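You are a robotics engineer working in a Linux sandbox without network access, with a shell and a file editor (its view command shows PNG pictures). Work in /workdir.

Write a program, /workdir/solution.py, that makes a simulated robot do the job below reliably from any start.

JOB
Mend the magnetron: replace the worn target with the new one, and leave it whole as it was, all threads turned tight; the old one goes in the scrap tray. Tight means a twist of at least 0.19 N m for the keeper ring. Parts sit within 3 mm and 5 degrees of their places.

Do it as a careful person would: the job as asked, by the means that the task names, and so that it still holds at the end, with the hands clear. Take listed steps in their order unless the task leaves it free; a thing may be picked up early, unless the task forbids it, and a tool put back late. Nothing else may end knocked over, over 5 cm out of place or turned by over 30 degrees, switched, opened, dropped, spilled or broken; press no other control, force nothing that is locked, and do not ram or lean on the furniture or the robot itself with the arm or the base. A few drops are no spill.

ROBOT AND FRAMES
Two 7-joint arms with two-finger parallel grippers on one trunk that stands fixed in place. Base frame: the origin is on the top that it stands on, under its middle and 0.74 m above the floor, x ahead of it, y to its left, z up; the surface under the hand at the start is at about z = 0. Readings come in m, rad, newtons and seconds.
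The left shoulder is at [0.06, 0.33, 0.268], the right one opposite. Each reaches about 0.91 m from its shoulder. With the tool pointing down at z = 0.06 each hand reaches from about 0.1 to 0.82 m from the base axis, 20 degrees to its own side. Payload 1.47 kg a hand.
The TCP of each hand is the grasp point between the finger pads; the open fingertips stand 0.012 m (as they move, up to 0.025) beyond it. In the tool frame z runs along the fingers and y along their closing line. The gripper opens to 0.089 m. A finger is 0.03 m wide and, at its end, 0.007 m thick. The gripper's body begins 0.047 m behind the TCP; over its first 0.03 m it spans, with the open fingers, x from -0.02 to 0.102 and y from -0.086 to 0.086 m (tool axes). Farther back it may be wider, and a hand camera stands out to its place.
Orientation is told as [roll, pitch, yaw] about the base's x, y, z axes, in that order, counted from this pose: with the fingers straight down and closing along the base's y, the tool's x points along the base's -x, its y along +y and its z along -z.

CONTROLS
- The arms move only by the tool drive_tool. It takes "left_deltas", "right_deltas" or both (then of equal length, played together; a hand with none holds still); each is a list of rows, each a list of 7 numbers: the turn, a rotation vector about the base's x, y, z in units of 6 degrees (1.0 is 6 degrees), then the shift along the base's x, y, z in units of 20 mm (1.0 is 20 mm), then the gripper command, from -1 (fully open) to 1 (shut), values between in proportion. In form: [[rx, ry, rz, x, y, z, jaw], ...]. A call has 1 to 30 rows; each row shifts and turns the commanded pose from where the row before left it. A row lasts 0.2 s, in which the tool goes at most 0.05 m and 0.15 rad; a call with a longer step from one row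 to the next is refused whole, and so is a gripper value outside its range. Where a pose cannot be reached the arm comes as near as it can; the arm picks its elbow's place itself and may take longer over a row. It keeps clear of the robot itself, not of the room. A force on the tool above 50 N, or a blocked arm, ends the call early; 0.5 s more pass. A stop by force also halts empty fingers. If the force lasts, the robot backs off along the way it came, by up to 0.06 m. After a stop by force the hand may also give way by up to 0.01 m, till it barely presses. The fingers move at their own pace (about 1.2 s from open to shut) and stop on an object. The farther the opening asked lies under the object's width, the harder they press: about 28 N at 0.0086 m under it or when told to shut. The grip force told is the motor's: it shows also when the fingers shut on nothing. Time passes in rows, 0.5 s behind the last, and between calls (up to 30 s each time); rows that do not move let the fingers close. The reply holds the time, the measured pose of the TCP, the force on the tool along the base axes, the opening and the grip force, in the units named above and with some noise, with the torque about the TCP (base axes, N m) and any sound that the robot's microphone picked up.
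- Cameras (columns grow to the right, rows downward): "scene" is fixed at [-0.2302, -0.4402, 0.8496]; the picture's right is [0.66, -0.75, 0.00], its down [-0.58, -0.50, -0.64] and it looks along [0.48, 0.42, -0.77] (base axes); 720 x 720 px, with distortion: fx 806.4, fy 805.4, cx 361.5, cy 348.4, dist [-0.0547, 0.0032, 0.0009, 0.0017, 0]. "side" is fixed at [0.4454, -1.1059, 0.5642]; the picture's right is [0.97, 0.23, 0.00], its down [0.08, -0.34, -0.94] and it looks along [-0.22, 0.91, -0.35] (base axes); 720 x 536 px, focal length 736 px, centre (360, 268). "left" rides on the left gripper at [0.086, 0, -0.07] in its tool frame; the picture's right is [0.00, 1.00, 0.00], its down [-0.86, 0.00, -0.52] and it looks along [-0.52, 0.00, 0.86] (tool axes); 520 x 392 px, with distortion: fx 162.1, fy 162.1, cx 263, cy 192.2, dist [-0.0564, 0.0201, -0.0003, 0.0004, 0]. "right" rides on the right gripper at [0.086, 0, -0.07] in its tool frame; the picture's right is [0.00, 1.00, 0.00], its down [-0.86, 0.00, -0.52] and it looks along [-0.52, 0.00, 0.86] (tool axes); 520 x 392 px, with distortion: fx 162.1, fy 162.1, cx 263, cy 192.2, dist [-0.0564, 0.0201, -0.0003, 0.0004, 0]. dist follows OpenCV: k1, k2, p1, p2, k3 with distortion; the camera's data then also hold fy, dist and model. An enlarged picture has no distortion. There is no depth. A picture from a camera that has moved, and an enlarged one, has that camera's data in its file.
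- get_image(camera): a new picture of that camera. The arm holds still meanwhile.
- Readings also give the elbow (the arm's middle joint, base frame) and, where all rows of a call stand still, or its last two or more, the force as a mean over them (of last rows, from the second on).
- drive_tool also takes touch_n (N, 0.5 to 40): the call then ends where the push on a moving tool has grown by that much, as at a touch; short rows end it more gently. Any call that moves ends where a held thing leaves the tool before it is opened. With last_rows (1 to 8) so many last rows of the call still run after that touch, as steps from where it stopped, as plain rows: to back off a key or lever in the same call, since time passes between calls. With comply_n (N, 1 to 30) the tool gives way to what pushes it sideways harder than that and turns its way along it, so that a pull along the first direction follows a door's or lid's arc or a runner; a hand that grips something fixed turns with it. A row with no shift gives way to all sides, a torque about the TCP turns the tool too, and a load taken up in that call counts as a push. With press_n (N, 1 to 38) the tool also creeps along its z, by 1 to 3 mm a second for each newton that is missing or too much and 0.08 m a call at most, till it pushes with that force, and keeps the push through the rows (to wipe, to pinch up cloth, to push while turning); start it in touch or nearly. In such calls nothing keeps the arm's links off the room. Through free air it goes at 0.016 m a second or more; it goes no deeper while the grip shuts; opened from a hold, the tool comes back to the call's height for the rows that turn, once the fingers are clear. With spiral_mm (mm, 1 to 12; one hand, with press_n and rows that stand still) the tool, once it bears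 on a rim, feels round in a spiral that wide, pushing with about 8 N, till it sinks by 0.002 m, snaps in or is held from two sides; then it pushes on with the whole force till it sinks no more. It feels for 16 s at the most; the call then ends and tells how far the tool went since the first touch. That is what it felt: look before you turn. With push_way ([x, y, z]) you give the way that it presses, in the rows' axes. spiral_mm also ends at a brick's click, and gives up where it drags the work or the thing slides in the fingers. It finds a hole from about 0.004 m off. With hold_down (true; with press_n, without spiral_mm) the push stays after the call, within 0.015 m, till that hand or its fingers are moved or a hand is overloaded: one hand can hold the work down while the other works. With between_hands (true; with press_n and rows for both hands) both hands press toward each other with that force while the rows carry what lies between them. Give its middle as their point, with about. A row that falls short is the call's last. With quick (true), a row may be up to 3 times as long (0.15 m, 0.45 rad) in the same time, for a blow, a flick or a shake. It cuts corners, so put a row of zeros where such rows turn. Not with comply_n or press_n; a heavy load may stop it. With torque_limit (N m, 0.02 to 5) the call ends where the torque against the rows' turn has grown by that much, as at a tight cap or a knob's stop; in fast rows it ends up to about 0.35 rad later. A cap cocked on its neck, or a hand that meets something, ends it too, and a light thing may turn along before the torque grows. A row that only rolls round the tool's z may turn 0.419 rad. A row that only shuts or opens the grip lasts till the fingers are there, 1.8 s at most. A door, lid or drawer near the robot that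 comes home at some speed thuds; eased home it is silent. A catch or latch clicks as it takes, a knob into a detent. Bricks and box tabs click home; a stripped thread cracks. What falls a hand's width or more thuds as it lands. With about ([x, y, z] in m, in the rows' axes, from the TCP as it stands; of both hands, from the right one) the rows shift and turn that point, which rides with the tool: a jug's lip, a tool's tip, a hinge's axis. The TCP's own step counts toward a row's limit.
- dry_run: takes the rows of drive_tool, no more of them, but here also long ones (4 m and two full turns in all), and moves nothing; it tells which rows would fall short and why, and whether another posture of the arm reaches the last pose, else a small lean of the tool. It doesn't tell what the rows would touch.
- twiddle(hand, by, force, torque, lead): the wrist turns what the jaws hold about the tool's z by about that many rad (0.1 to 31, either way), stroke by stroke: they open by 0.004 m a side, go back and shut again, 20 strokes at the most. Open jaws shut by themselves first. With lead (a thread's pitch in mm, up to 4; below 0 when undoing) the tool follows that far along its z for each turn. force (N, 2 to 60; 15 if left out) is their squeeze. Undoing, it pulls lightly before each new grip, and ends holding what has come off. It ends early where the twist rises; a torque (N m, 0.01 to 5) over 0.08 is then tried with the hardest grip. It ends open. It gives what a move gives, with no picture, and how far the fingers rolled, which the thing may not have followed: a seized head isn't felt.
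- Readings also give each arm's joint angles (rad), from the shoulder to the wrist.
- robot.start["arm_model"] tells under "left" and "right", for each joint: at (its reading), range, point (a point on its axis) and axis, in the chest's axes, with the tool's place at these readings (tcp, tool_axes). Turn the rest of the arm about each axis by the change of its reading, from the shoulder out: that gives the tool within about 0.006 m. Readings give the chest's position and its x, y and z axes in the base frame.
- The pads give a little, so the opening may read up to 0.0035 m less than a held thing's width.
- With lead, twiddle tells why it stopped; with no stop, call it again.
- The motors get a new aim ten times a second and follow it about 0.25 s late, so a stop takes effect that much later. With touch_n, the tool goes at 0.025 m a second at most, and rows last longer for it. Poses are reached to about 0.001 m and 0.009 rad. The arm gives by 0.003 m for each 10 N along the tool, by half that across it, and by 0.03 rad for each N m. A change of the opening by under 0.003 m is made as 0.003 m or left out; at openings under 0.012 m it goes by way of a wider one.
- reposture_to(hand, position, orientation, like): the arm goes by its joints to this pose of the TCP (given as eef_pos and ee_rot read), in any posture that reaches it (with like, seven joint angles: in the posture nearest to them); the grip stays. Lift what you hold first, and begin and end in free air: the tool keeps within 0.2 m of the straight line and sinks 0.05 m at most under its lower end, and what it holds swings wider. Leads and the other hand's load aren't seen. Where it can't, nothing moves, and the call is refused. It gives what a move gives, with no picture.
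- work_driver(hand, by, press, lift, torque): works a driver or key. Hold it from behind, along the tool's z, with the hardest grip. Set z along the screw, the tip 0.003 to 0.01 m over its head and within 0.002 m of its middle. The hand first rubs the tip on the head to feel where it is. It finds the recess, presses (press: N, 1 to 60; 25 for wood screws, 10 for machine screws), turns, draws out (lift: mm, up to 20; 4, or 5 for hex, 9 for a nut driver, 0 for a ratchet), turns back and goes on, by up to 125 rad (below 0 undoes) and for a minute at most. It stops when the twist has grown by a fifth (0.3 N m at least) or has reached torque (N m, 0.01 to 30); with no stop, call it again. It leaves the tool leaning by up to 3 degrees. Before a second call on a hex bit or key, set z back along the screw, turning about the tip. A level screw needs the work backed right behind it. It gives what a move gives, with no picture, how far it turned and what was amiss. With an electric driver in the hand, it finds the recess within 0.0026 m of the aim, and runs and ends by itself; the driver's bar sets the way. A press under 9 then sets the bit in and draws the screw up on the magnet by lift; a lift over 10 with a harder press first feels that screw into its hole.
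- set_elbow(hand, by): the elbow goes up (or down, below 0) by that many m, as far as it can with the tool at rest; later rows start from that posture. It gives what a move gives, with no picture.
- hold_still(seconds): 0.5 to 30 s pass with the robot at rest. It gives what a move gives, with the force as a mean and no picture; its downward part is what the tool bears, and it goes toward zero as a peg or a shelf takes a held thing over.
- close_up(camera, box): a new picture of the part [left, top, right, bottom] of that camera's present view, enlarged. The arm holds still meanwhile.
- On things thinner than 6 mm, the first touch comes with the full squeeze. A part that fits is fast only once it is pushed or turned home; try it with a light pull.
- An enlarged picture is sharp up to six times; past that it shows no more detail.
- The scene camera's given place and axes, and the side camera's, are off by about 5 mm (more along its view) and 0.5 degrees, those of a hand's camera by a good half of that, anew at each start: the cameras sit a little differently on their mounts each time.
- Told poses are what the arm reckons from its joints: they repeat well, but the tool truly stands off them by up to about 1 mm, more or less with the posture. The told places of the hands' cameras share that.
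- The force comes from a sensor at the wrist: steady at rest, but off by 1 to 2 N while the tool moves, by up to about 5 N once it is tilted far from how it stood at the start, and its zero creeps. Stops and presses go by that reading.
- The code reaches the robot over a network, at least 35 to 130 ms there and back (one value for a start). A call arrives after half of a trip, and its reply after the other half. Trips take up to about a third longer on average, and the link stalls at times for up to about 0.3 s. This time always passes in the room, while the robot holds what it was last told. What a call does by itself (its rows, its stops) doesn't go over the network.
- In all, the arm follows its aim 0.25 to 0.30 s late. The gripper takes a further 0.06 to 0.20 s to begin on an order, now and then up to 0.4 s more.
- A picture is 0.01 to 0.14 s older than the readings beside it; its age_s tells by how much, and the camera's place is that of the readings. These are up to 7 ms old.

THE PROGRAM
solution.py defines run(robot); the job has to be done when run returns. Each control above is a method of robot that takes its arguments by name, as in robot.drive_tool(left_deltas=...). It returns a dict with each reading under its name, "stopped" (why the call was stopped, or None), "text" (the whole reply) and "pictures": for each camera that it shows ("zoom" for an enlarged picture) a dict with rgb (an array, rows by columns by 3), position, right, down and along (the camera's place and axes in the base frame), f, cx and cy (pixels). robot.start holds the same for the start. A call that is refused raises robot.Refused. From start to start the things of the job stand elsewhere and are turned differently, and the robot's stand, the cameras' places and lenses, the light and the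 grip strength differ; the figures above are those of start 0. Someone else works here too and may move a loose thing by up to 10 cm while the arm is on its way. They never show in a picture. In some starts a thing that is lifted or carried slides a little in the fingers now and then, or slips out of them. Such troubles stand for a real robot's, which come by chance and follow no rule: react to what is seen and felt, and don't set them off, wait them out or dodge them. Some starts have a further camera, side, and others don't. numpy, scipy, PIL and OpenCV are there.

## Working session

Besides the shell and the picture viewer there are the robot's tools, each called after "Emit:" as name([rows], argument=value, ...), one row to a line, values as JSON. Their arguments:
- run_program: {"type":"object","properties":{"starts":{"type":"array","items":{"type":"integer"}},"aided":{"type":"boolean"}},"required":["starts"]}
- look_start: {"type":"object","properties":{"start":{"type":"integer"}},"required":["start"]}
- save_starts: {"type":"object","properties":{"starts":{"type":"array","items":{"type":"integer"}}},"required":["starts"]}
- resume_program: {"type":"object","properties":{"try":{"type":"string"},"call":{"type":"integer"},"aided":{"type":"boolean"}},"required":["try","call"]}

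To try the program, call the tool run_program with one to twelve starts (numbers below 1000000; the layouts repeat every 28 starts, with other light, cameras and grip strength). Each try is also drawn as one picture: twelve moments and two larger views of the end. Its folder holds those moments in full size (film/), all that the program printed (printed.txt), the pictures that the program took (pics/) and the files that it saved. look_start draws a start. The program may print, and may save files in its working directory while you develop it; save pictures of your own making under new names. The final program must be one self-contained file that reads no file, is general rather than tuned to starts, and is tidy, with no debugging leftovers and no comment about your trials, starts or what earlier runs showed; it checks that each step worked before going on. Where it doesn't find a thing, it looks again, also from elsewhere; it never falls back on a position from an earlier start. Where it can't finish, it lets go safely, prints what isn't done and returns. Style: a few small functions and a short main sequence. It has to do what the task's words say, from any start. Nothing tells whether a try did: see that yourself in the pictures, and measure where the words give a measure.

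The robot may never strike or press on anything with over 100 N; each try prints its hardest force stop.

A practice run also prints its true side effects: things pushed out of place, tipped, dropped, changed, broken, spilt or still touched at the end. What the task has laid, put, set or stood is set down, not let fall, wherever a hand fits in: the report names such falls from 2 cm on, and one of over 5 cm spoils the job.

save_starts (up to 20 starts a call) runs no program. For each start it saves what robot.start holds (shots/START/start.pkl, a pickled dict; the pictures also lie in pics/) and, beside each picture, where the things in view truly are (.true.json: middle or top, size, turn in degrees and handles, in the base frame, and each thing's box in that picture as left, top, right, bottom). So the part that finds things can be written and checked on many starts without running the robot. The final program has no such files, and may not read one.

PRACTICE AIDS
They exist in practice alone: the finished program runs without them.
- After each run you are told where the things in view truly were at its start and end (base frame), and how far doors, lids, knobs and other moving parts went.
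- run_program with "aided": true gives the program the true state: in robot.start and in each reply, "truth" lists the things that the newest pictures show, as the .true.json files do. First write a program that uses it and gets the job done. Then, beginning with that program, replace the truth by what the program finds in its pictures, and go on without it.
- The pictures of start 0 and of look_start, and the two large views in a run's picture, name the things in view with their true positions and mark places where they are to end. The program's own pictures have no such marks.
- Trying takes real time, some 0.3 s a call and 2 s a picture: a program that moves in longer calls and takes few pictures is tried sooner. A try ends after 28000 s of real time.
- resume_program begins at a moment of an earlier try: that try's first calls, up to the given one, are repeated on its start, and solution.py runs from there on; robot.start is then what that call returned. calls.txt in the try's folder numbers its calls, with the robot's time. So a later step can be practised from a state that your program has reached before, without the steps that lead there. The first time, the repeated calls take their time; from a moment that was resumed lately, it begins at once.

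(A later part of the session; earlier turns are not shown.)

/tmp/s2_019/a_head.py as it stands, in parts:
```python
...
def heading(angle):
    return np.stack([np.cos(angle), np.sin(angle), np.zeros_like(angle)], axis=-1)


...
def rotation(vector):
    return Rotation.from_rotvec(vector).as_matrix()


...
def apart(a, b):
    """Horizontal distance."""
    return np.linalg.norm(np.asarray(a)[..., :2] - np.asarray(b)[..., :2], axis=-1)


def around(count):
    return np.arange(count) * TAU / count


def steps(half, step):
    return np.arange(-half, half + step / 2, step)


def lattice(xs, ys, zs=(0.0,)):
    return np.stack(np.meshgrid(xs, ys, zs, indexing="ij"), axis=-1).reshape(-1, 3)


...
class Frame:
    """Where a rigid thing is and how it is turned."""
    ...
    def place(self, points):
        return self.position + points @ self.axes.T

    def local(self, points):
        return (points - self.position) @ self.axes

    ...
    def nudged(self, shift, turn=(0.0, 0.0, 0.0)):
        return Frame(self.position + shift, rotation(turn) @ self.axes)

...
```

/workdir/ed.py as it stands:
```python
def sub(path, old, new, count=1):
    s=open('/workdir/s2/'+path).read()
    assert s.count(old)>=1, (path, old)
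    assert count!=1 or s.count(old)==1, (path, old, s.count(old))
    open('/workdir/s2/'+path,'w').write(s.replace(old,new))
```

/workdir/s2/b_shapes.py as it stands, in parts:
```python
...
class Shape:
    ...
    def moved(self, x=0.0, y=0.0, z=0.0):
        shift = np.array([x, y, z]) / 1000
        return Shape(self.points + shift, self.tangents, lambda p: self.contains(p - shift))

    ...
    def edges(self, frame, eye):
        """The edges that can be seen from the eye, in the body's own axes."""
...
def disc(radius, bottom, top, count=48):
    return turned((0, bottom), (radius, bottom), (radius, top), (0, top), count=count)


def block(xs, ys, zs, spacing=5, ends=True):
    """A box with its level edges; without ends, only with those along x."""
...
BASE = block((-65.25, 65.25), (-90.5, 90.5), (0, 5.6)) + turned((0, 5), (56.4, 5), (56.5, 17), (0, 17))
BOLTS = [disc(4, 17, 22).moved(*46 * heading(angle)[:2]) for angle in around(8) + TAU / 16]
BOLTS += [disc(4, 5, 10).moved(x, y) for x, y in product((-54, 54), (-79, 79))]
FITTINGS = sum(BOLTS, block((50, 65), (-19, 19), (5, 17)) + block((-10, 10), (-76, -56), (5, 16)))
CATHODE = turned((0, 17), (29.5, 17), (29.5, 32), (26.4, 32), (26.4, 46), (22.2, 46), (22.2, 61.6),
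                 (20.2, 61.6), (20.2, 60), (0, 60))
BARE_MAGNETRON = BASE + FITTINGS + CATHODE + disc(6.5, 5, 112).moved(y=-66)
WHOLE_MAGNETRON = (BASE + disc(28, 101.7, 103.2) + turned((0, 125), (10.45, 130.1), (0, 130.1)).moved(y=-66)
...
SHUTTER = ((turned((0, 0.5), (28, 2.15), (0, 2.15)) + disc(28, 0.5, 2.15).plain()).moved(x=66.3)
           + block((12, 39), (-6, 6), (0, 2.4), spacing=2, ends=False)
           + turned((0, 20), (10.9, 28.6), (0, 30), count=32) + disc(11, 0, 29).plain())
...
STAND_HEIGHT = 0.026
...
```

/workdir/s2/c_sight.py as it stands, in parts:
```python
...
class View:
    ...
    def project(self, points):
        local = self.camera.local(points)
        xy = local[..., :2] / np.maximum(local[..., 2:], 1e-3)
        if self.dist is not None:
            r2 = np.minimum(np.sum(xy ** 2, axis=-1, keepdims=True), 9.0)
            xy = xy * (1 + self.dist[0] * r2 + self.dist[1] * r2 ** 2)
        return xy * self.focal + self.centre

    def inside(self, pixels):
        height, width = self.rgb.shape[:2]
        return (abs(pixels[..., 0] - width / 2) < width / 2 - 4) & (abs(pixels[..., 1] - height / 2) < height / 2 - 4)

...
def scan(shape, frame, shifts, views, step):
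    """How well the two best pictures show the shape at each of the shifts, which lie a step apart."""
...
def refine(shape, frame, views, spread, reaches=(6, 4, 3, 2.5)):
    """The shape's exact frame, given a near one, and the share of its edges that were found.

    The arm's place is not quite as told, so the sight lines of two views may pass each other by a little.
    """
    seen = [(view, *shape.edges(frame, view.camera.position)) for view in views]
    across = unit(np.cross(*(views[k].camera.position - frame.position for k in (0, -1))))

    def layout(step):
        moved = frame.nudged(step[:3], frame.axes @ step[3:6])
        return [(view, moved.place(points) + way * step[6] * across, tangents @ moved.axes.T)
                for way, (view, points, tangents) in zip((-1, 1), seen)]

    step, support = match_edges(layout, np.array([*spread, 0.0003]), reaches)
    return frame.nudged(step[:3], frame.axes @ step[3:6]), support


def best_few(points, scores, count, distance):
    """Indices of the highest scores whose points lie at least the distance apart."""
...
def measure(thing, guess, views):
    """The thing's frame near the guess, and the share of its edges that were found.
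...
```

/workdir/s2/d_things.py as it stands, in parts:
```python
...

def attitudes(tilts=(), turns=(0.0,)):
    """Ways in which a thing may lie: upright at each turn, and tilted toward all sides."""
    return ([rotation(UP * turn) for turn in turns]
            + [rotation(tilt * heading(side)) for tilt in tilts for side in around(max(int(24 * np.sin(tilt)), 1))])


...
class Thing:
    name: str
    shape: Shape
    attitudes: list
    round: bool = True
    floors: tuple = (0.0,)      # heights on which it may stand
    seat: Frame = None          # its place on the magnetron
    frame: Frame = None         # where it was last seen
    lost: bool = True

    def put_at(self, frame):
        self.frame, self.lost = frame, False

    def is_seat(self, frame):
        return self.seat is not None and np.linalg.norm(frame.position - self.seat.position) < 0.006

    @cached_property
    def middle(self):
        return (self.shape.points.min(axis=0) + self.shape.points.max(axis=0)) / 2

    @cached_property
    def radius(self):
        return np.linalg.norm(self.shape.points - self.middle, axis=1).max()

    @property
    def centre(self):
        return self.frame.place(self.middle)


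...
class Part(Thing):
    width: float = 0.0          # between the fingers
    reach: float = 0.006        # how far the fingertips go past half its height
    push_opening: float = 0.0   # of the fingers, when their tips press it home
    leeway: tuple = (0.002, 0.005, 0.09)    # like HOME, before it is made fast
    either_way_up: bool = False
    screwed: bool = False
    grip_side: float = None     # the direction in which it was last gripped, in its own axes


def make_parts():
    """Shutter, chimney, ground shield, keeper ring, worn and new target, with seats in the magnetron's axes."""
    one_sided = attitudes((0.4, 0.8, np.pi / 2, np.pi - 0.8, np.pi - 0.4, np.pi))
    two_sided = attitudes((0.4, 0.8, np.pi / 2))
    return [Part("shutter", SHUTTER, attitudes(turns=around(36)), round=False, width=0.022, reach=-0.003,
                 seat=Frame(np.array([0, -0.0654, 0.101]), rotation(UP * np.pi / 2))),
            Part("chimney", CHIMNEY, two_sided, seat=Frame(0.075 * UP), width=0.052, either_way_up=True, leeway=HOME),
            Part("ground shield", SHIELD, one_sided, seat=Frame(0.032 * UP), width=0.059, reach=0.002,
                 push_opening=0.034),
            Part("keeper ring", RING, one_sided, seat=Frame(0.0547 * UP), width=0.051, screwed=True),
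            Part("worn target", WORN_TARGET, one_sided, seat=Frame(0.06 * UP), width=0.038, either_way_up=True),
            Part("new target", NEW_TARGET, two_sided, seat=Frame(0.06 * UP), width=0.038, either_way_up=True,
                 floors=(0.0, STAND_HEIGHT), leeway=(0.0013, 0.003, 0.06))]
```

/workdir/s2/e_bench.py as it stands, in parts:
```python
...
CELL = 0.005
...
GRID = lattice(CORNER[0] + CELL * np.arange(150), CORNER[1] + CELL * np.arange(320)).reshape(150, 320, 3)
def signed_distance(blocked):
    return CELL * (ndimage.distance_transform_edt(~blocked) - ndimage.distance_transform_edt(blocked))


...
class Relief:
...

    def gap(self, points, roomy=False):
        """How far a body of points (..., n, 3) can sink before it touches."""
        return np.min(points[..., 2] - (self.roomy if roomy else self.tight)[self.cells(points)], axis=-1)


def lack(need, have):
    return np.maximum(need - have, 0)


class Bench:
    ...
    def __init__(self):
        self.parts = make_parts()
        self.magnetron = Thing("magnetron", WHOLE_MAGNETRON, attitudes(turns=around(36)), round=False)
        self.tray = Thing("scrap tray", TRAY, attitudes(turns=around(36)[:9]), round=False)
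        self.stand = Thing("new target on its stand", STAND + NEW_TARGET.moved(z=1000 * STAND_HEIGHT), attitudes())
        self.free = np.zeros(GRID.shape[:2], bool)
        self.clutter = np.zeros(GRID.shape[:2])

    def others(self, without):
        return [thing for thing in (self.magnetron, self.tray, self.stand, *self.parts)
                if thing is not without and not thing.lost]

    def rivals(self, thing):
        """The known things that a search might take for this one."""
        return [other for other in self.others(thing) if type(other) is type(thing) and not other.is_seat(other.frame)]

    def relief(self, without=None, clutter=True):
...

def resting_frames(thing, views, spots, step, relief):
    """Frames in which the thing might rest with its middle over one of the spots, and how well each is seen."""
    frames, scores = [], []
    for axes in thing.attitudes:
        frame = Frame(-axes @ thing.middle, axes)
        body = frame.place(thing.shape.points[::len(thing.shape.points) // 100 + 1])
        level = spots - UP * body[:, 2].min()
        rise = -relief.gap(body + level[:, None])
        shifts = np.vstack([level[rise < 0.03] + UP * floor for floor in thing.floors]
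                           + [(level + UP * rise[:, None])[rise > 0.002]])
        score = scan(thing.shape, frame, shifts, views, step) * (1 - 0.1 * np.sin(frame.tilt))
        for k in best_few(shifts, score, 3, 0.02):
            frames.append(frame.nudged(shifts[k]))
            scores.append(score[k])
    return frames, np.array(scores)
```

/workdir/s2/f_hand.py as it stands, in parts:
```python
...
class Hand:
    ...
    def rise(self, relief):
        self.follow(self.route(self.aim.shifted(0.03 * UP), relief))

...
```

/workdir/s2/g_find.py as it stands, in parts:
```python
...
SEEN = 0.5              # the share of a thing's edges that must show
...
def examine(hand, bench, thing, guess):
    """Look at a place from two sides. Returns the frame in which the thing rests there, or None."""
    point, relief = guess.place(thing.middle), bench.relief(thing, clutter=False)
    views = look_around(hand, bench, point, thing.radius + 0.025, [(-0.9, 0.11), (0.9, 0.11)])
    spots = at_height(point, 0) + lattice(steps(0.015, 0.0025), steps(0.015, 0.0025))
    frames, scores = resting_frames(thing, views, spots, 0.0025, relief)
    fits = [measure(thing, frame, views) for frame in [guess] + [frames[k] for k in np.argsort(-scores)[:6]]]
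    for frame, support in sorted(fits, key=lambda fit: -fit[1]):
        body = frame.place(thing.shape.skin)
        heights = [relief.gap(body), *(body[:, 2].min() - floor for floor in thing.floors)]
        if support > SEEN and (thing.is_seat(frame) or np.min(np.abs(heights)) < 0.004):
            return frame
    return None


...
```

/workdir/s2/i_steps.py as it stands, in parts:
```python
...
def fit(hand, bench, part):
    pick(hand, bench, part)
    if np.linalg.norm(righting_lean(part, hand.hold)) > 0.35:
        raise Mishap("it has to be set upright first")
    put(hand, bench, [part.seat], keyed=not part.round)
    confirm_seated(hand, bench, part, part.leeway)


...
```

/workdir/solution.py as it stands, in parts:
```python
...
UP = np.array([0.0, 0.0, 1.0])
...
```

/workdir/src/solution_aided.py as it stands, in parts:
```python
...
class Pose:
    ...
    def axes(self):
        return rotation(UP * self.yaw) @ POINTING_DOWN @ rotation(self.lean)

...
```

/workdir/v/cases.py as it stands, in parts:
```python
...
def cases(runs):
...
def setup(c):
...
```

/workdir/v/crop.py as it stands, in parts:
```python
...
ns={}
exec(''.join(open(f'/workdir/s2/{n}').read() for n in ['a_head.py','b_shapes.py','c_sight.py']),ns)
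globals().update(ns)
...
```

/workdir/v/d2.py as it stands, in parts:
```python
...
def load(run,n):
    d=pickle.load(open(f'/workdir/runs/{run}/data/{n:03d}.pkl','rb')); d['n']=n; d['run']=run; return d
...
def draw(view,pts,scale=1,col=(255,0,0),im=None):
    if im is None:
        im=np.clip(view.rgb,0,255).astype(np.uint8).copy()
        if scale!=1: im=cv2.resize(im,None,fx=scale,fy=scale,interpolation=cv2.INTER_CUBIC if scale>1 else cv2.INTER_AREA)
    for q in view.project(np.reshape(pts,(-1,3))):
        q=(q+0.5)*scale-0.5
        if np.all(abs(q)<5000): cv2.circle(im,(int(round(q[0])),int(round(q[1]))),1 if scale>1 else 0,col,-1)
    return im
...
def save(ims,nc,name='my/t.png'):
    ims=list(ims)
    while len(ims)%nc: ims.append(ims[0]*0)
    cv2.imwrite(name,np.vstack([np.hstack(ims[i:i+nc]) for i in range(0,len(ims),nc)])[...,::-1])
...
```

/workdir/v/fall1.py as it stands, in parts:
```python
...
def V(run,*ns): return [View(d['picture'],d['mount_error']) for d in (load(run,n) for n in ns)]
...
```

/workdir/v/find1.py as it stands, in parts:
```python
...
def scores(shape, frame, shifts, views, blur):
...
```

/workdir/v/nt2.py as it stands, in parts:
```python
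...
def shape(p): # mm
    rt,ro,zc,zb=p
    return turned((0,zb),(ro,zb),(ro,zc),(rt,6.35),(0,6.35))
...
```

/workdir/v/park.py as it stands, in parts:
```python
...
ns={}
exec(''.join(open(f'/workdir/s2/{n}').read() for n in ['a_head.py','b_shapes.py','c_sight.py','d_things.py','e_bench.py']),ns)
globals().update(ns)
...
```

```bash
cd /workdir && python - <<'E'
from ed import sub
sub('c_sight.py','''    The arm's place is not quite as told, so the sight lines of two views may pass each other by a little.''','''    The arm's place is not quite as told, so the sight lines of the views may pass each other by a little.''')
sub('c_sight.py','''zip((-1, 1), seen)]''','''zip(np.linspace(-1, 1, len(seen)), seen)]''')
sub('e_bench.py','''        return [other for other in self.others(thing) if type(other) is type(thing) and not other.is_seat(other.frame)]''',
'''        return [other for other in self.others(thing)
                if type(other) is type(thing) and (other.round or not isinstance(other, Part)) and not other.is_seat(other.frame)]''')
E
cat > v/rank.py <<'E'
from cases import *
C=pickle.load(open('my/cases.pkl','rb'))
def go(i):
    c=C[i]; B,part,ctr=setup(c); views=V(c['run'],*c['pics']); t0=time.time()
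    cells=apart(GRID,c['point'])<0.14
    cells&=signed_distance(B.clutter>0)>0.025
    for o in B.rivals(part): cells&=apart(GRID,o.centre)>0.7*o.radius
    relief=B.relief(part,clutter=False); alone=signed_distance(relief.covered)>part.radius/2
    out=f"{i} {c['run']} {c['name']} tilt {c['truth'][c['name']]['tilt']} d={apart(c['point'],ctr):.2f}"
    for region in filter(np.any,(cells&alone,cells&~alone)):
        F,sc=resting_frames(part,views,GRID[region],CELL,relief); t1=time.time()
        P=np.array([f.place(part.middle) for f in F]); order=np.argsort(-sc)[:24]
        fits=[refine(part.shape,F[k],views,[0.003]*3+[0.15,0.15,0.0 if part.round else 0.1],(8,6,4,3)) for k in order]
        P2=np.array([f.place(part.middle) for f,_ in fits]); s2=np.array([s for _,s in fits])
        mark=lambda p:'*' if np.linalg.norm(p-ctr)<0.012 else ' '
        out+='\n   scan '+' '.join(f'{sc[k]:.2f}{mark(P[k])}' for k in best_few(P,sc,4,0.02))+'  refined '+' '.join(f'{s2[k]:.2f}{mark(P2[k])}({k})' for k in best_few(P2,s2,4,0.02))+f'  t {t1-t0:.1f} {time.time()-t1:.1f}'; t0=time.time()
    return out
if __name__=='__main__':
    from multiprocessing import Pool
    ids=[int(a) for a in sys.argv[1:]] or [0,1,2,3,4,6,7,8,9,11,12,13,20,21,22,23,24,26,27,28,29,30,31,32,34,35,36,37,38]
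    with Pool(2) as p:
        for o in p.imap(go,ids): print(o,flush=True)
E
OMP_NUM_THREADS=1 python v/rank.py
```

```text
0 018_start21 shutter tilt 0 d=0.02
   scan 0.70* 0.39  0.39  0.39   refined 0.89*(0) 0.42 (15) 0.40 (17) 0.39 (21)  t 3.5 0.7
   scan 0.43  0.42  0.42  0.39   refined 0.40 (16) 0.34 (6) 0.32 (0) 0.28 (4)  t 0.6 0.7
1 018_start21 ground shield tilt 90 d=0.11
   scan 0.47* 0.36  0.36  0.35   refined 0.63*(1) 0.20 (22) 0.16 (11)  t 5.5 0.9
   scan 0.47  0.46  0.45* 0.44   refined 0.53*(2) 0.31 (3) 0.29 (11) 0.26 (9)  t 4.2 1.0
2 018_start8 ground shield tilt 0 d=0.07
   scan 0.74* 0.52  0.40  0.37   refined 0.55*(0)  t 4.5 1.1
   scan 0.53  0.52  0.41  0.40   refined 0.41 (11) 0.28 (10) 0.27 (22)  t 4.5 1.0
3 019_start12 keeper ring tilt 180 d=0.09
   scan 0.76* 0.40  0.40  0.38   refined 0.68*(0)  t 4.5 1.0
   scan 0.62  0.57  0.53  0.51   refined 0.44 (18) 0.24 (12) 0.15 (8)  t 5.3 0.9
4 019_start12 keeper ring tilt 180 d=0.08
   scan 0.90* 0.46  0.44  0.40   refined 0.76*(1)  t 5.2 0.9
   scan 0.62  0.48  0.44  0.43   refined 0.39 (6) 0.34 (3)  t 1.9 0.9
6 019_start18 keeper ring tilt 0 d=0.10
   scan 0.87  0.56  0.54  0.54   refined 0.73 (1) 0.40 (19)  t 3.3 0.8
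   scan 0.59  0.58  0.54  0.53   refined 0.45 (11) 0.39 (4) 0.37 (20) 0.37 (13)  t 4.5 0.8
7 019_start18 keeper ring tilt 90 d=0.01
   scan 0.58  0.55  0.51  0.50   refined 0.56*(13) 0.34 (0) 0.28 (4) 0.25 (23)  t 3.4 0.8
   scan 0.58  0.56  0.52  0.51   refined 0.33 (9) 0.31 (6) 0.31 (7) 0.29 (16)  t 4.0 0.8
8 022_start19 shutter tilt 0 d=0.04
   scan 0.69* 0.42  0.37  0.36   refined 0.89*(0) 0.43 (5) 0.41 (22) 0.41 (15)  t 1.9 0.7
   scan 0.51  0.48  0.45  0.45   refined 0.50 (0) 0.47 (6) 0.27 (13) 0.27 (16)  t 0.5 0.7
9 022_start20 ground shield tilt 0 d=0.06
   scan 0.76* 0.55  0.51  0.48   refined 0.57*(0) 0.27 (19)  t 6.7 1.0
   scan 0.44  0.37  0.35  0.35   refined 0.24 (0) 0.23 (4) 0.18 (14) 0.17 (15)  t 1.0 0.9
11 023_start28 shutter tilt 90 d=0.14
   scan 0.35  0.32  0.32  0.30   refined 0.26*(7) 0.24 (1) 0.24 (21) 0.22 (22)  t 1.8 0.7
   scan 0.48  0.44  0.43  0.43   refined 0.35 (1) 0.31 (22) 0.31 (6) 0.30 (0)  t 1.0 0.7
12 023_start32 keeper ring tilt 0 d=0.06
   scan 0.62  0.61  0.56  0.52   refined 0.29 (18) 0.28 (1) 0.26 (0) 0.24 (13)  t 2.9 0.9
   scan 0.79* 0.64  0.64  0.63   refined 0.61*(0) 0.41 (22) 0.31 (19) 0.30 (7)  t 7.9 0.9
13 023_start32 worn target tilt 90 d=0.05
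   scan 0.63  0.63  0.62  0.61   refined 0.65 (9) 0.65 (13) 0.62 (6) 0.47*(22)  t 3.7 0.8
   scan 0.77  0.76  0.74  0.70   refined 0.67 (12) 0.66 (0) 0.65 (2) 0.65 (21)  t 6.5 0.7
20 023_start33 shutter tilt 2 d=0.04
   scan 0.23  0.20  0.20  0.20   refined 0.20 (21) 0.19 (9) 0.16 (16) 0.16 (17)  t 1.3 0.8
   scan 0.54* 0.46  0.43  0.39   refined 0.71*(2) 0.40 (18) 0.33 (5) 0.31 (4)  t 2.6 0.7
21 023_start33 new target tilt 0 d=0.04
   scan 0.52  0.49  0.48  0.48   refined 0.39 (0) 0.31 (14) 0.27 (12) 0.25 (2)  t 3.7 0.7
   scan 0.72  0.71  0.69  0.68   refined 0.49 (16) 0.45 (4) 0.43 (14) 0.36 (1)  t 5.1 0.7
22 023_start35 keeper ring tilt 0 d=0.13
   scan 0.92* 0.75  0.74  0.72   refined 0.79*(3) 0.48 (8) 0.48 (12)  t 3.9 0.9
   scan 0.75  0.70  0.70  0.55   refined 0.58 (1) 0.50 (2) 0.31 (12) 0.28 (15)  t 6.6 0.8
23 023_start35 ground shield tilt 0 d=0.05
   scan 0.76* 0.62  0.58  0.52   refined 0.68*(0) 0.24 (10) 0.24 (14)  t 6.0 1.0
   scan 0.60  0.55  0.54  0.53   refined 0.29 (22) 0.27 (0) 0.22 (18) 0.20 (4)  t 2.2 1.1
24 023_start37 chimney tilt 19 d=0.05
   scan 0.35  0.33  0.33  0.32   refined 0.26 (0) 0.25 (19) 0.23 (6) 0.21 (21)  t 2.8 0.9
   scan 0.61* 0.51  0.48  0.44   refined 0.46*(1) 0.30 (22) 0.28 (12)  t 4.2 1.0
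26 023_start39 ground shield tilt 180 d=0.04
   scan 0.66* 0.49  0.43  0.42   refined 0.68*(0)  t 4.3 1.1
   scan 0.60  0.55  0.54  0.51   refined 0.32 (1) 0.31 (19) 0.31 (21) 0.29 (23)  t 7.9 0.9
27 023_start39 chimney tilt 0 d=0.03
   scan 0.78* 0.47  0.46  0.39   refined 0.69*(0) 0.24 (23)  t 4.3 0.9
   scan 0.50  0.47  0.46  0.44   refined 0.35 (6) 0.33 (8) 0.33 (1) 0.31 (9)  t 1.7 0.8
28 023_start44 keeper ring tilt 0 d=0.08
   scan 0.89* 0.74  0.42  0.42   refined 0.76*(5) 0.34 (18)  t 3.9 1.0
   scan 0.73  0.66  0.63  0.61   refined 0.44 (12) 0.42 (3) 0.39 (17) 0.36 (2)  t 6.1 0.8
29 023_start44 chimney tilt 16 d=0.05
   scan 0.49  0.48  0.44  0.41   refined 0.34 (3) 0.33 (4) 0.30 (1) 0.29 (6)  t 1.8 0.9
   scan 0.66* 0.58  0.49  0.48   refined 0.68*(0) 0.25 (19) 0.24 (15)  t 4.6 0.9
30 023_start44 shutter tilt 0 d=0.06
   scan 0.74* 0.41  0.36  0.35   refined 0.94*(0) 0.45 (6) 0.40 (20) 0.39 (16)  t 2.6 0.9
   scan 0.50  0.50  0.44  0.43   refined 0.39 (5) 0.32 (23) 0.31 (6) 0.29 (16)  t 0.9 0.8
31 023_start46 shutter tilt 8 d=0.04
   scan 0.35  0.33  0.33  0.32   refined 0.42 (3) 0.40 (4) 0.40 (15) 0.39 (5)  t 1.2 0.9
   scan 0.67* 0.45  0.45  0.43   refined 0.79*(0) 0.38 (9) 0.32 (8) 0.31 (18)  t 1.9 0.8
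32 023_start46 new target tilt 180 d=0.09
   scan 0.87* 0.56  0.53  0.50   refined 0.88*(5) 0.41 (23) 0.36 (19) 0.29 (22)  t 3.9 0.8
   scan 0.71  0.69  0.68  0.67   refined 0.63 (13) 0.45 (23) 0.44 (10) 0.41 (6)  t 7.3 0.8
34 023_start48 chimney tilt 90 d=0.15
   scan 0.35  0.35  0.34  0.34   refined 0.27 (13) 0.25 (1) 0.22*(17) 0.20 (4)  t 4.3 1.1
   scan 0.53  0.50  0.42  0.39   refined 0.31 (22) 0.31 (5)  t 2.8 1.1
35 023_start50 ground shield tilt 0 d=0.05
   scan 0.77* 0.45  0.39  0.38   refined 0.59*(0)  t 6.4 1.4
   scan 0.48  0.43  0.42  0.39   refined 0.35 (2) 0.33 (0) 0.28 (3) 0.24 (20)  t 4.0 1.1
36 023_start51 chimney tilt 180 d=0.04
   scan 0.75* 0.43  0.42  0.41   refined 0.68*(8)  t 3.8 1.3
   scan 0.53  0.51  0.51  0.46   refined 0.44 (0) 0.38 (1) 0.29 (6) 0.29 (12)  t 4.5 0.9
37 023_start51 ground shield tilt 0 d=0.06
   scan 0.36  0.35  0.33  0.30   refined 0.33 (5) 0.26 (15) 0.18 (8) 0.15 (23)  t 4.4 1.1
   scan 0.56  0.51  0.50  0.48   refined 0.42 (9) 0.38 (1) 0.33 (6) 0.32 (14)  t 7.5 1.1
38 023_start53 chimney tilt 176 d=0.06
   scan 0.38  0.37  0.31  0.30   refined 0.29 (0) 0.23 (15) 0.23 (11) 0.21 (20)  t 3.6 1.0
   scan 0.65* 0.46  0.46  0.42   refined 0.60*(2) 0.30 (20) 0.27 (19)  t 3.0 1.1
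```

```bash
cd /workdir && cp -r s2 /tmp/s2_023 && python - <<'E'
from ed import sub
# attitudes
sub('d_things.py','''def attitudes(tilts=(), turns=(0.0,)):
    """Ways in which a thing may lie: upright at each turn, and tilted toward all sides."""
    return ([rotation(UP * turn) for turn in turns]
            + [rotation(tilt * heading(side)) for tilt in tilts for side in around(max(int(24 * np.sin(tilt)), 1))])
''','''def spun(count, tilt=np.eye(3)):
    """An attitude at so many turns about the vertical."""
    return [rotation(UP * turn) @ tilt for turn in around(count)]


def tilted(*angles):
    """The attitudes of a round thing at these angles from upright."""
    return [axes for angle in angles for axes in spun(max(int(24 * np.sin(angle)), 1), rotation([angle, 0, 0]))]
''')
sub('d_things.py','''    attitudes: list
''','''    attitudes: list             # ways in which it may lie
''')
sub('d_things.py','''np.linalg.norm(frame.position - self.seat.position) < 0.006''','''np.linalg.norm(self.seat.local(frame.position) - 0.005 * UP) < 0.007''')
sub('d_things.py','''    one_sided = attitudes((0.4, 0.8, np.pi / 2, np.pi - 0.8, np.pi - 0.4, np.pi))
    two_sided = attitudes((0.4, 0.8, np.pi / 2))
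    return [Part("shutter", SHUTTER, attitudes(turns=around(36)), round=False, width=0.022, reach=-0.003,
''','''    two_sided = tilted(0, 0.4, 0.8, np.pi / 2)
    one_sided = two_sided + tilted(np.pi - 0.8, np.pi - 0.4, np.pi)
    left, right = (spun(36, rotation([0, -0.26, 0]) @ rotation([way * np.pi / 2, 0, 0])) for way in (1, -1))
    return [Part("shutter", SHUTTER, spun(36) + left + right, round=False, width=0.022, reach=-0.003,
''')
sub('d_things.py','''    grip_side: float = None     # the direction in which it was last gripped, in its own axes
''','''    grip_side: float = None     # the direction in which it was last gripped, in its own axes
    misses: int = 0             # grasps that failed since it was last held or shoved
''')
sub('e_bench.py','''WHOLE_MAGNETRON, attitudes(turns=around(36)), round=False)''','''WHOLE_MAGNETRON, spun(36), round=False)''')
sub('e_bench.py','''TRAY, attitudes(turns=around(36)[:9]), round=False)''','''TRAY, spun(36)[:9], round=False)''')
sub('e_bench.py','''1000 * STAND_HEIGHT), attitudes())''','''1000 * STAND_HEIGHT), spun(1))''')
sub('e_bench.py','''        return [other for other in self.others(thing)
                if type(other) is type(thing) and (other.round or not isinstance(other, Part)) and not other.is_seat(other.frame)]''',
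'''        others = self.others(thing)
        if isinstance(thing, Part):
            return [part for part in others if part in self.parts and part.round and not part.is_seat(part.frame)]
        return [other for other in others if other not in self.parts]''')
sub('e_bench.py','''def resting_frames(thing, views, spots, step, relief):
    """Frames in which the thing might rest with its middle over one of the spots, and how well each is seen."""
''','''def may_rest(thing, frame, relief):
    """Whether the thing could lie like this: in its seat, on a floor, or on other things but not in them."""
    body = frame.place(thing.shape.skin)
    gaps = relief.gap(body[:, None])
    on_top = gaps.min() < 0.004 and np.quantile(gaps, 0.2) > -0.0025
    on_edge = abs(frame.axes[2, 2]) < 0.3 and body[:, 2].min() > 0.012
    on_floor = any(abs(body[:, 2].min() - floor) < 0.004 for floor in thing.floors)
    return thing.is_seat(frame) or (on_top or on_floor) and not on_edge


def resting_frames(thing, views, spots, step, relief):
    """Frames in which the thing might rest with its middle over one of the spots; the best seen first."""
''')
sub('e_bench.py','''            frames.append(frame.nudged(shifts[k]))
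            scores.append(score[k])
    return frames, np.array(scores)''','''            frames.append(frame.nudged(shifts[k]))
            scores.append(score[k])
    return [frames[k] for k in np.argsort(scores)[::-1]]''')
sub('g_find.py','''    frames, scores = resting_frames(thing, views, spots, 0.0025, relief)
    fits = [measure(thing, frame, views) for frame in [guess] + [frames[k] for k in np.argsort(-scores)[:6]]]
    for frame, support in sorted(fits, key=lambda fit: -fit[1]):
        body = frame.place(thing.shape.skin)
        heights = [relief.gap(body), *(body[:, 2].min() - floor for floor in thing.floors)]
        if support > SEEN and (thing.is_seat(frame) or np.min(np.abs(heights)) < 0.004):
            return frame
    return None''','''    fits = [measure(thing, frame, views) for frame in [guess] + resting_frames(thing, views, spots, 0.0025, relief)[:8]]
    for frame, support in sorted(fits, key=lambda fit: -fit[1]):
        if support > SEEN and may_rest(thing, frame, relief):
            return frame
    return None''')
E
cat > v/rank.py <<'E'
from cases import *
C=pickle.load(open('my/cases.pkl','rb'))
def shortlist(thing,views,cells,relief,N=24):
    alone=signed_distance(relief.covered)>thing.radius/2; fits=[]
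    for region in filter(np.any,(cells&alone,cells&~alone)):
        F=[f for f in resting_frames(thing,views,GRID[region],CELL,relief) if may_rest(thing,f,relief)][:N]
        for f in F:
            vs=[v for v in views if v.inside(v.project(f.place(thing.middle)))] or views
            fits.append(refine(thing.shape,f,vs,[0.003]*3+[0.15,0.15,0.0 if thing.round else 0.1],(8,6,4,3)))
    return [x for x in fits if may_rest(thing,x[0],relief)]
def go(i):
    c=C[i]; B,part,ctr=setup(c); views=V(c['run'],*c['pics']); t0=time.time()
    cells=apart(GRID,c['point'])<0.16
    cells&=signed_distance(B.clutter>0)>0.015
    for o in B.rivals(part): cells&=apart(GRID,o.centre)>0.7*o.radius
    relief=B.relief(part,clutter=False)
    out=f"{i} {c['run']} {c['name']} tilt {c['truth'][c['name']]['tilt']} d={apart(c['point'],ctr):.2f}"
    fits=shortlist(part,views,cells,relief)
    P2=np.array([f.place(part.middle) for f,_ in fits]); s2=np.array([s for _,s in fits])
    mark=lambda p:'*' if np.linalg.norm(p-ctr)<0.014 else ' '
    return out+'  '+' '.join(f'{s2[k]:.2f}{mark(P2[k])}({np.degrees(fits[k][0].tilt):.0f})' for k in best_few(P2,s2,6,0.02))+f'  t {time.time()-t0:.1f}'
if __name__=='__main__':
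    from multiprocessing import Pool
    ids=[int(a) for a in sys.argv[1:]] or [0,1,2,3,4,6,7,8,9,11,12,13,20,21,22,23,24,26,27,28,29,30,31,32,34,35,36,37,38]
    with Pool(2) as p:
        for o in p.imap(go,ids): print(o,flush=True)
E
OMP_NUM_THREADS=1 python v/rank.py
```

```text
0 018_start21 shutter tilt 0 d=0.02  0.89*(1) 0.41 (96) 0.40 (99) 0.35 (95) 0.35 (93) 0.35 (71)  t 19.2
1 018_start21 ground shield tilt 90 d=0.11  0.63*(90) 0.29 (88) 0.29 (88) 0.25 (4) 0.24 (91) 0.24 (46)  t 19.3
2 018_start8 ground shield tilt 0 d=0.07  0.55*(0) 0.29 (157) 0.27 (96) 0.26 (157)  t 16.1
3 019_start12 keeper ring tilt 180 d=0.09  0.81*(180) 0.44 (17) 0.24 (46) 0.24 (46) 0.15 (44)  t 16.5
4 019_start12 keeper ring tilt 180 d=0.08  0.76*(179) 0.38 (152) 0.33 (137) 0.31 (132)  t 14.5
6 019_start18 keeper ring tilt 0 d=0.10  0.73 (180) 0.39 (91) 0.39 (40) 0.38 (132) 0.38 (157) 0.33 (86)  t 17.8
7 019_start18 keeper ring tilt 90 d=0.01  0.55*(89) 0.33 (88) 0.33 (131) 0.29 (50) 0.28 (132) 0.28 (92)  t 16.5
8 022_start19 shutter tilt 0 d=0.04  0.89*(1) 0.50 (1) 0.45 (2) 0.43 (92) 0.40 (83) 0.36 (80)  t 18.3
9 022_start20 ground shield tilt 0 d=0.06  0.57*(1) 0.29 (47) 0.25 (47) 0.23 (151) 0.23 (137) 0.21 (47)  t 18.4
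11 023_start28 shutter tilt 90 d=0.14  0.49*(89) 0.45 (88) 0.45 (89) 0.38 (96) 0.37 (75) 0.35 (102)  t 20.2
12 023_start32 keeper ring tilt 0 d=0.06  0.61*(1) 0.35 (89) 0.30 (87) 0.30 (132) 0.30 (92) 0.28 (131)  t 21.1
13 023_start32 worn target tilt 90 d=0.05  0.67 (123) 0.66 (57) 0.64 (57) 0.62 (123) 0.55 (90) 0.52 (91)  t 17.0
20 023_start33 shutter tilt 2 d=0.04  0.70*(2) 0.65 (88) 0.51 (94) 0.46 (92) 0.45 (94) 0.41 (85)  t 18.7
21 023_start33 new target tilt 0 d=0.04  0.64*(5) 0.42 (49) 0.39 (87) 0.39 (52) 0.37 (86) 0.33 (85)  t 13.4
22 023_start35 keeper ring tilt 0 d=0.13  0.79*(0) 0.58 (127) 0.48 (130) 0.34 (47) 0.31 (88) 0.28 (88)  t 14.4
23 023_start35 ground shield tilt 0 d=0.05  0.68*(0) 0.28 (46) 0.25 (139) 0.21 (46) 0.21 (45)  t 12.6
24 023_start37 chimney tilt 19 d=0.05  0.46*(5) 0.29 (20) 0.28 (11) 0.24 (50) 0.23 (93) 0.21 (46)  t 10.7
26 023_start39 ground shield tilt 180 d=0.04  0.59*(179) 0.34 (53) 0.34 (128) 0.30 (130) 0.29 (131) 0.28 (54)  t 19.0
27 023_start39 chimney tilt 0 d=0.03  0.69*(1) 0.49 (47) 0.41 (46) 0.36 (51) 0.34 (53) 0.33 (94)  t 11.3
28 023_start44 keeper ring tilt 0 d=0.08  0.76*(2) 0.56 (130) 0.49 (130) 0.40 (129) 0.40 (129) 0.34 (175)  t 17.7
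29 023_start44 chimney tilt 16 d=0.05  0.68*(16) 0.37 (51) 0.33 (81) 0.32 (53) 0.31 (48) 0.29 (23)  t 10.0
30 023_start44 shutter tilt 0 d=0.06  0.94*(1) 0.44 (90) 0.43 (93) 0.42 (0) 0.32 (78) 0.29 (89)  t 19.5
31 023_start46 shutter tilt 8 d=0.04  0.79*(7) 0.56 (93) 0.51 (92) 0.50 (92) 0.48 (85) 0.48 (85)  t 17.8
32 023_start46 new target tilt 180 d=0.09  0.88*(3) 0.48 (39) 0.43 (90) 0.40 (44) 0.40 (20)  t 17.4
34 023_start48 chimney tilt 90 d=0.15  0.57*(90) 0.31 (43) 0.28 (54) 0.28 (51) 0.26 (8) 0.19 (49)  t 12.1
35 023_start50 ground shield tilt 0 d=0.05  0.59*(0) 0.36 (55) 0.32 (49) 0.27 (87) 0.24 (133) 0.20 (159)  t 17.9
36 023_start51 chimney tilt 180 d=0.04  0.64*(3) 0.47 (48) 0.41 (47) 0.41 (53) 0.30 (94) 0.25 (89)  t 13.4
37 023_start51 ground shield tilt 0 d=0.06  0.37 (130) 0.36 (130) 0.28 (49) 0.26 (52) 0.26 (3) 0.25 (156)  t 21.8
38 023_start53 chimney tilt 176 d=0.06  0.58*(16) 0.42 (47) 0.31 (47) 0.30 (11) 0.27 (5) 0.26 (48)  t 13.2
```

```bash
cd /workdir && cat > v/rank2.py <<'E'
from rank import *
ims=[]
for i in map(int,sys.argv[1:]):
    c=C[i]; B,part,ctr=setup(c); views=V(c['run'],*c['pics'])
    cells=apart(GRID,c['point'])<0.16
    cells&=signed_distance(B.clutter>0)>0.015
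    for o in B.rivals(part): cells&=apart(GRID,o.centre)>0.7*o.radius
    fits=shortlist(part,views,cells,B.relief(part,clutter=False))
    P2=np.array([f.place(part.middle) for f,_ in fits]); s2=np.array([s for _,s in fits])
    for v in views:
        im=None
        for k,col in zip(best_few(P2,s2,4,0.02),((255,0,0),(0,255,0),(255,255,0),(255,0,255))):
            f=fits[k][0]; pts,_=part.shape.edges(f,v.camera.position); im=draw(v,f.place(pts),1,col,im)
            if v is views[0]: print(i,fm(f),round(s2[k],2),len(pts))
        ims.append(im)
save(ims,3)
E
python v/rank2.py 13 20
```

```text
13 [245.8 142.5  17.9] ax [-0.   -0.84 -0.55] 0.67 72
13 [221.5 136.6  14.2] ax [0.   0.84 0.54] 0.66 153
13 [209.5 127.3  28.2] ax [0.01 0.84 0.54] 0.64 155
13 [190.2 143.4  16.9] ax [-0.01 -0.84 -0.55] 0.62 71
20 [259.8 164.3 101.7] ax [0.02 0.03 1.  ] 0.7 119
20 [325.4 137.9  10.3] ax [ 1.   -0.    0.04] 0.65 90
20 [216.4 138.9  15. ] ax [-0.   -1.   -0.07] 0.51 75
20 [327.9 155.1   8.8] ax [-1.    0.   -0.04] 0.46 80
```

View /workdir/my/t.png

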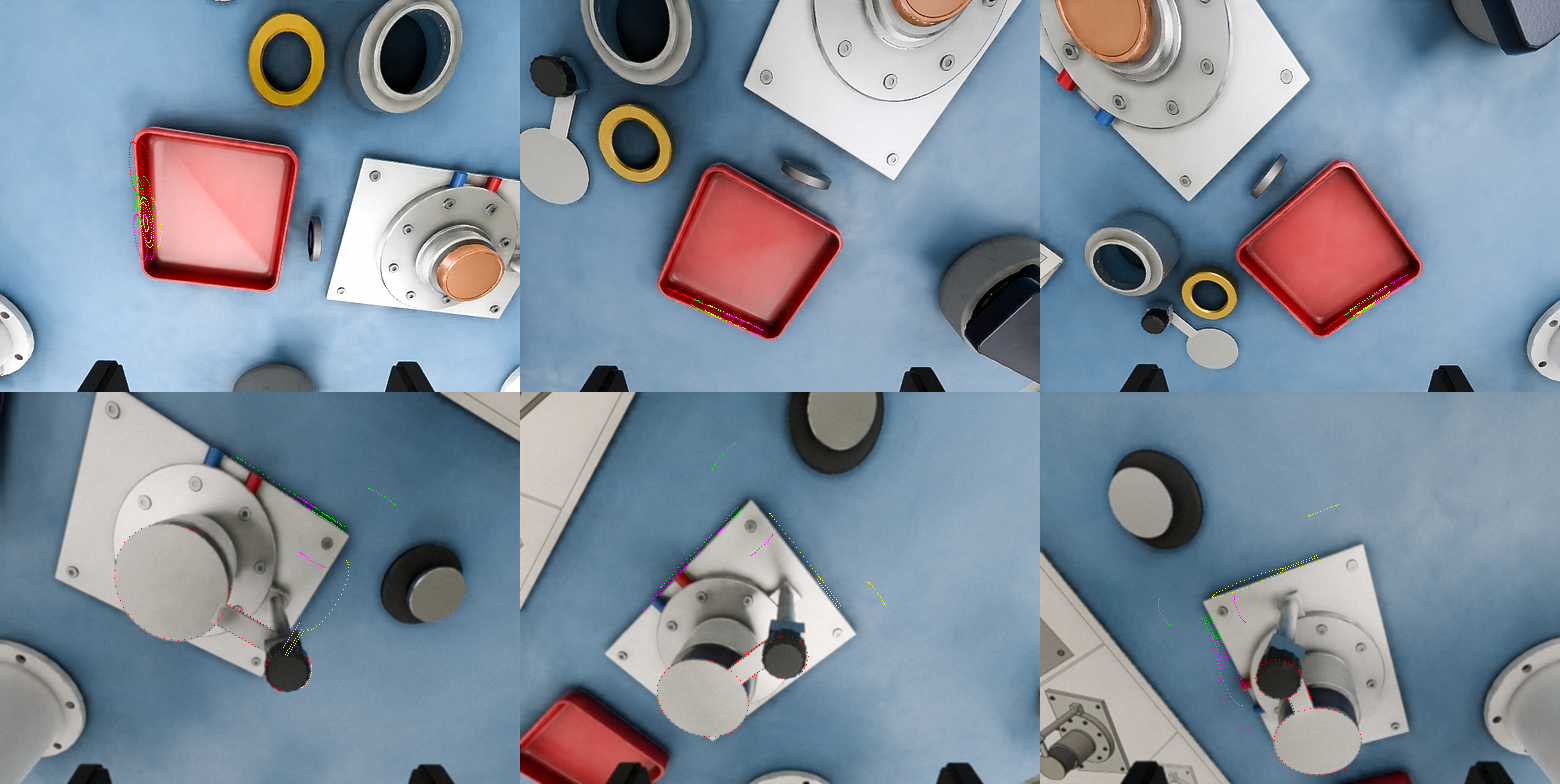

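```bash
cd /workdir && python - <<'E'
from ed import sub
sub('e_bench.py','''    def gap(self, points, roomy=False):
        """How far a body of points (..., n, 3) can sink before it touches."""
        return np.min(points[..., 2] - (self.roomy if roomy else self.tight)[self.cells(points)], axis=-1)
''','''    def gap(self, points, roomy=False):
        """How far a body of points (..., n, 3) can sink before it touches."""
        return np.min(points[..., 2] - (self.roomy if roomy else self.tight)[self.cells(points)], axis=-1)

    def overlap(self, points):
        """The share of a body of points (..., n, 3) that lies within things."""
        return np.mean(points[..., 2] < self.tight[self.cells(points)] - 0.0025, axis=-1)
''')
sub('e_bench.py','''    gaps = relief.gap(body[:, None])
    on_top = gaps.min() < 0.004 and np.quantile(gaps, 0.2) > -0.0025
    on_edge = abs(frame.axes[2, 2]) < 0.3 and body[:, 2].min() > 0.012
    on_floor = any(abs(body[:, 2].min() - floor) < 0.004 for floor in thing.floors)
    return thing.is_seat(frame) or (on_top or on_floor) and not on_edge
''','''    foot = body[:, 2].min()
    borne = relief.gap(body) < 0.004 or any(abs(foot - floor) < 0.004 for floor in thing.floors)
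    perched = abs(frame.axes[2, 2]) < 0.3 and foot > 0.012
    return thing.is_seat(frame) or borne and relief.overlap(body) < 0.1 and not perched
''')
sub('e_bench.py','''        rise = -relief.gap(body + level[:, None])
        shifts = np.vstack([level[rise < 0.03] + UP * floor for floor in thing.floors]
                           + [(level + UP * rise[:, None])[rise > 0.002]])
''','''        rise = -relief.gap(body + level[:, None])
        shifts = np.vstack([level + UP * floor for floor in thing.floors] + [(level + UP * rise[:, None])[rise > 0.002]])
        shifts = shifts[relief.overlap(body + shifts[:, None]) < 0.1]
''')
E
sed -i 's/F=\[f for f in resting_frames(thing,views,GRID\[region\],CELL,relief) if may_rest(thing,f,relief)\]\[:N\]/F=resting_frames(thing,views,GRID[region],CELL,relief)[:N]/' v/rank.py
OMP_NUM_THREADS=1 python v/rank.py 13 20 21 24 11 31 12 38 34 29 7 1
```

```text
13 023_start32 worn target tilt 90 d=0.05  0.47 (94) 0.47 (95) 0.42 (108) 0.34 (90) 0.31 (135) 0.30 (92)  t 18.1
20 023_start33 shutter tilt 2 d=0.04  0.70*(2) 0.65 (88) 0.51 (94) 0.51 (92) 0.46 (93) 0.45 (94)  t 23.5
21 023_start33 new target tilt 0 d=0.04  0.40 (50) 0.39 (87) 0.37 (22) 0.37 (86) 0.33 (85) 0.29 (46)  t 17.2
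24 023_start37 chimney tilt 19 d=0.05  0.46*(5) 0.34 (15) 0.27 (9) 0.24 (50) 0.23 (93) 0.18 (51)  t 14.5
11 023_start28 shutter tilt 90 d=0.14  0.49*(89) 0.45 (89) 0.38 (96) 0.37 (75) 0.33 (99) 0.31 (86)  t 21.5
31 023_start46 shutter tilt 8 d=0.04  0.85*(8) 0.54 (94) 0.49 (92) 0.48 (86) 0.44 (92) 0.43 (91)  t 19.5
12 023_start32 keeper ring tilt 0 d=0.06  0.61*(1) 0.32 (91) 0.30 (92) 0.28 (131) 0.26 (132) 0.24 (129)  t 21.2
38 023_start53 chimney tilt 176 d=0.06  0.58*(16) 0.42 (47) 0.33 (47) 0.31 (47) 0.30 (11) 0.26 (48)  t 13.4
34 023_start48 chimney tilt 90 d=0.15  0.57*(90) 0.29 (41) 0.28 (54) 0.28 (51) 0.26 (8) 0.23 (97)  t 12.2
29 023_start44 chimney tilt 16 d=0.05  0.68*(16) 0.37 (51) 0.33 (81) 0.31 (48) 0.27 (95) 0.27 (51)  t 11.6
7 019_start18 keeper ring tilt 90 d=0.01  0.33 (88) 0.29 (50) 0.28*(127) 0.25 (81) 0.25 (133) 0.25 (48)  t 15.7
1 018_start21 ground shield tilt 90 d=0.11  0.63*(90) 0.25 (4) 0.24 (89) 0.24 (46) 0.20 (159) 0.19 (50)  t 18.8
```

```bash
cd /workdir && python - <<'E'
from ed import sub
sub('b_shapes.py','''BOLTS += [disc(4, 5, 10).moved(x, y) for x, y in product((-54, 54), (-79, 79))]
''','')
sub('b_shapes.py','''BARE_MAGNETRON = BASE + FITTINGS + CATHODE + disc(6.5, 5, 112).moved(y=-66)''',
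'''BARE_MAGNETRON = (block((-65, 65), (-90, 90), (0, 8)) + disc(57.5, 5, 17) + FITTINGS + CATHODE
                  + disc(6.5, 5, 112).moved(y=-66))''')
sub('e_bench.py','''        for k in best_few(shifts, score, 3, 0.02):''','''        for k in best_few(shifts, score, 10 if np.sin(frame.tilt) < 0.1 and thing.round else 2, 0.02):''')
E
sed -i 's/def shortlist(thing,views,cells,relief,N=24)/def shortlist(thing,views,cells,relief,N=999)/' v/rank.py
OMP_NUM_THREADS=1 python v/rank.py 13 20 21 24 11 31 12 38 34 29 7 1
```

```text
13 023_start32 worn target tilt 90 d=0.05  0.55 (123) 0.52 (96) 0.49 (135) 0.47 (94) 0.46 (143) 0.44 (52)  t 26.1
20 023_start33 shutter tilt 2 d=0.04  0.71*(2) 0.65 (88) 0.58 (88) 0.53 (92) 0.51 (94) 0.46 (93)  t 32.3
21 023_start33 new target tilt 0 d=0.04  0.68*(8) 0.52 (17) 0.42 (49) 0.39 (87) 0.37 (22) 0.37 (86)  t 21.6
24 023_start37 chimney tilt 19 d=0.05  0.46*(5) 0.35 (46) 0.34 (15) 0.29 (7) 0.27 (87) 0.27 (95)  t 21.7
11 023_start28 shutter tilt 90 d=0.14  0.52 (90) 0.49*(89) 0.43 (70) 0.37 (86) 0.35 (79) 0.34 (61)  t 36.3
31 023_start46 shutter tilt 8 d=0.04  0.85*(8) 0.51 (92) 0.46 (84) 0.43 (91) 0.40 (7) 0.40 (70)  t 34.3
12 023_start32 keeper ring tilt 0 d=0.06  0.61*(1) 0.40 (124) 0.37 (130) 0.30 (97) 0.30 (92) 0.28 (135)  t 34.5
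38 023_start53 chimney tilt 176 d=0.06  0.58*(16) 0.42 (47) 0.33 (47) 0.33 (29) 0.31 (47) 0.27 (87)  t 20.5
34 023_start48 chimney tilt 90 d=0.15  0.57*(90) 0.30 (42) 0.29 (98) 0.28 (54) 0.28 (51) 0.27 (85)  t 19.6
29 023_start44 chimney tilt 16 d=0.05  0.67*(16) 0.34 (1) 0.32 (48) 0.31 (21) 0.29 (48) 0.28 (92)  t 19.8
7 019_start18 keeper ring tilt 90 d=0.01  0.63*(90) 0.33 (88) 0.33 (134) 0.30 (28) 0.30 (95) 0.30 (91)  t 29.5
1 018_start21 ground shield tilt 90 d=0.11  0.63*(90) 0.25 (4) 0.24 (89) 0.24 (46) 0.23 (159) 0.23 (46)  t 34.4
```

```bash
cd /workdir && cat > v/rank3.py <<'E'
from rank import *
c=C[13]; B,part,ctr=setup(c); views=V(c['run'],*c['pics']); relief=B.relief(part,clutter=False)
for j,ax in enumerate(part.attitudes):
    if abs(ax[2,2])<0.1 and abs(ax[1,2])>0.9:
        f=Frame(ctr-ax@part.middle,ax)
        sh=lattice(steps(.005,.0025),steps(.005,.0025)); sc=scan(part.shape,f,sh,views,CELL)
        g,s=refine(part.shape,f.nudged(sh[np.argmax(sc)]),views,[0.003]*3+[0.15,0.15,0],(8,6,4,3))
        print(j,np.round(ax[:,2],2),round(sc.max(),2),round(sc.min(),2),fm(g),round(s,2),may_rest(part,g,relief))
E
python v/rank3.py
```

```text
27 [ 0. -1.  0.] 0.54 0.31 [207.3  -0.2  18.1] ax [ 0.13 -0.99 -0.03] 0.64 True
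28 [ 0.26 -0.97  0.  ] 0.53 0.34 [207.2  -0.2  17.7] ax [ 0.13 -0.99 -0.03] 0.61 True
38 [0.26 0.97 0.  ] 0.38 0.18 [205.6 -12.1  13.8] ax [0.18 0.98 0.01] 0.3 True
39 [0. 1. 0.] 0.47 0.29 [208.3  -6.9  17.1] ax [-0.13  0.99  0.03] 0.57 True
40 [-0.26  0.97  0.  ] 0.52 0.36 [208.6  -4.2  19. ] ax [-0.18  0.97 -0.14] 0.53 True
50 [-0.26 -0.97  0.  ] 0.38 0.2 [205.3  -5.3  13.3] ax [-0.21 -0.98  0.01] 0.27 True
```

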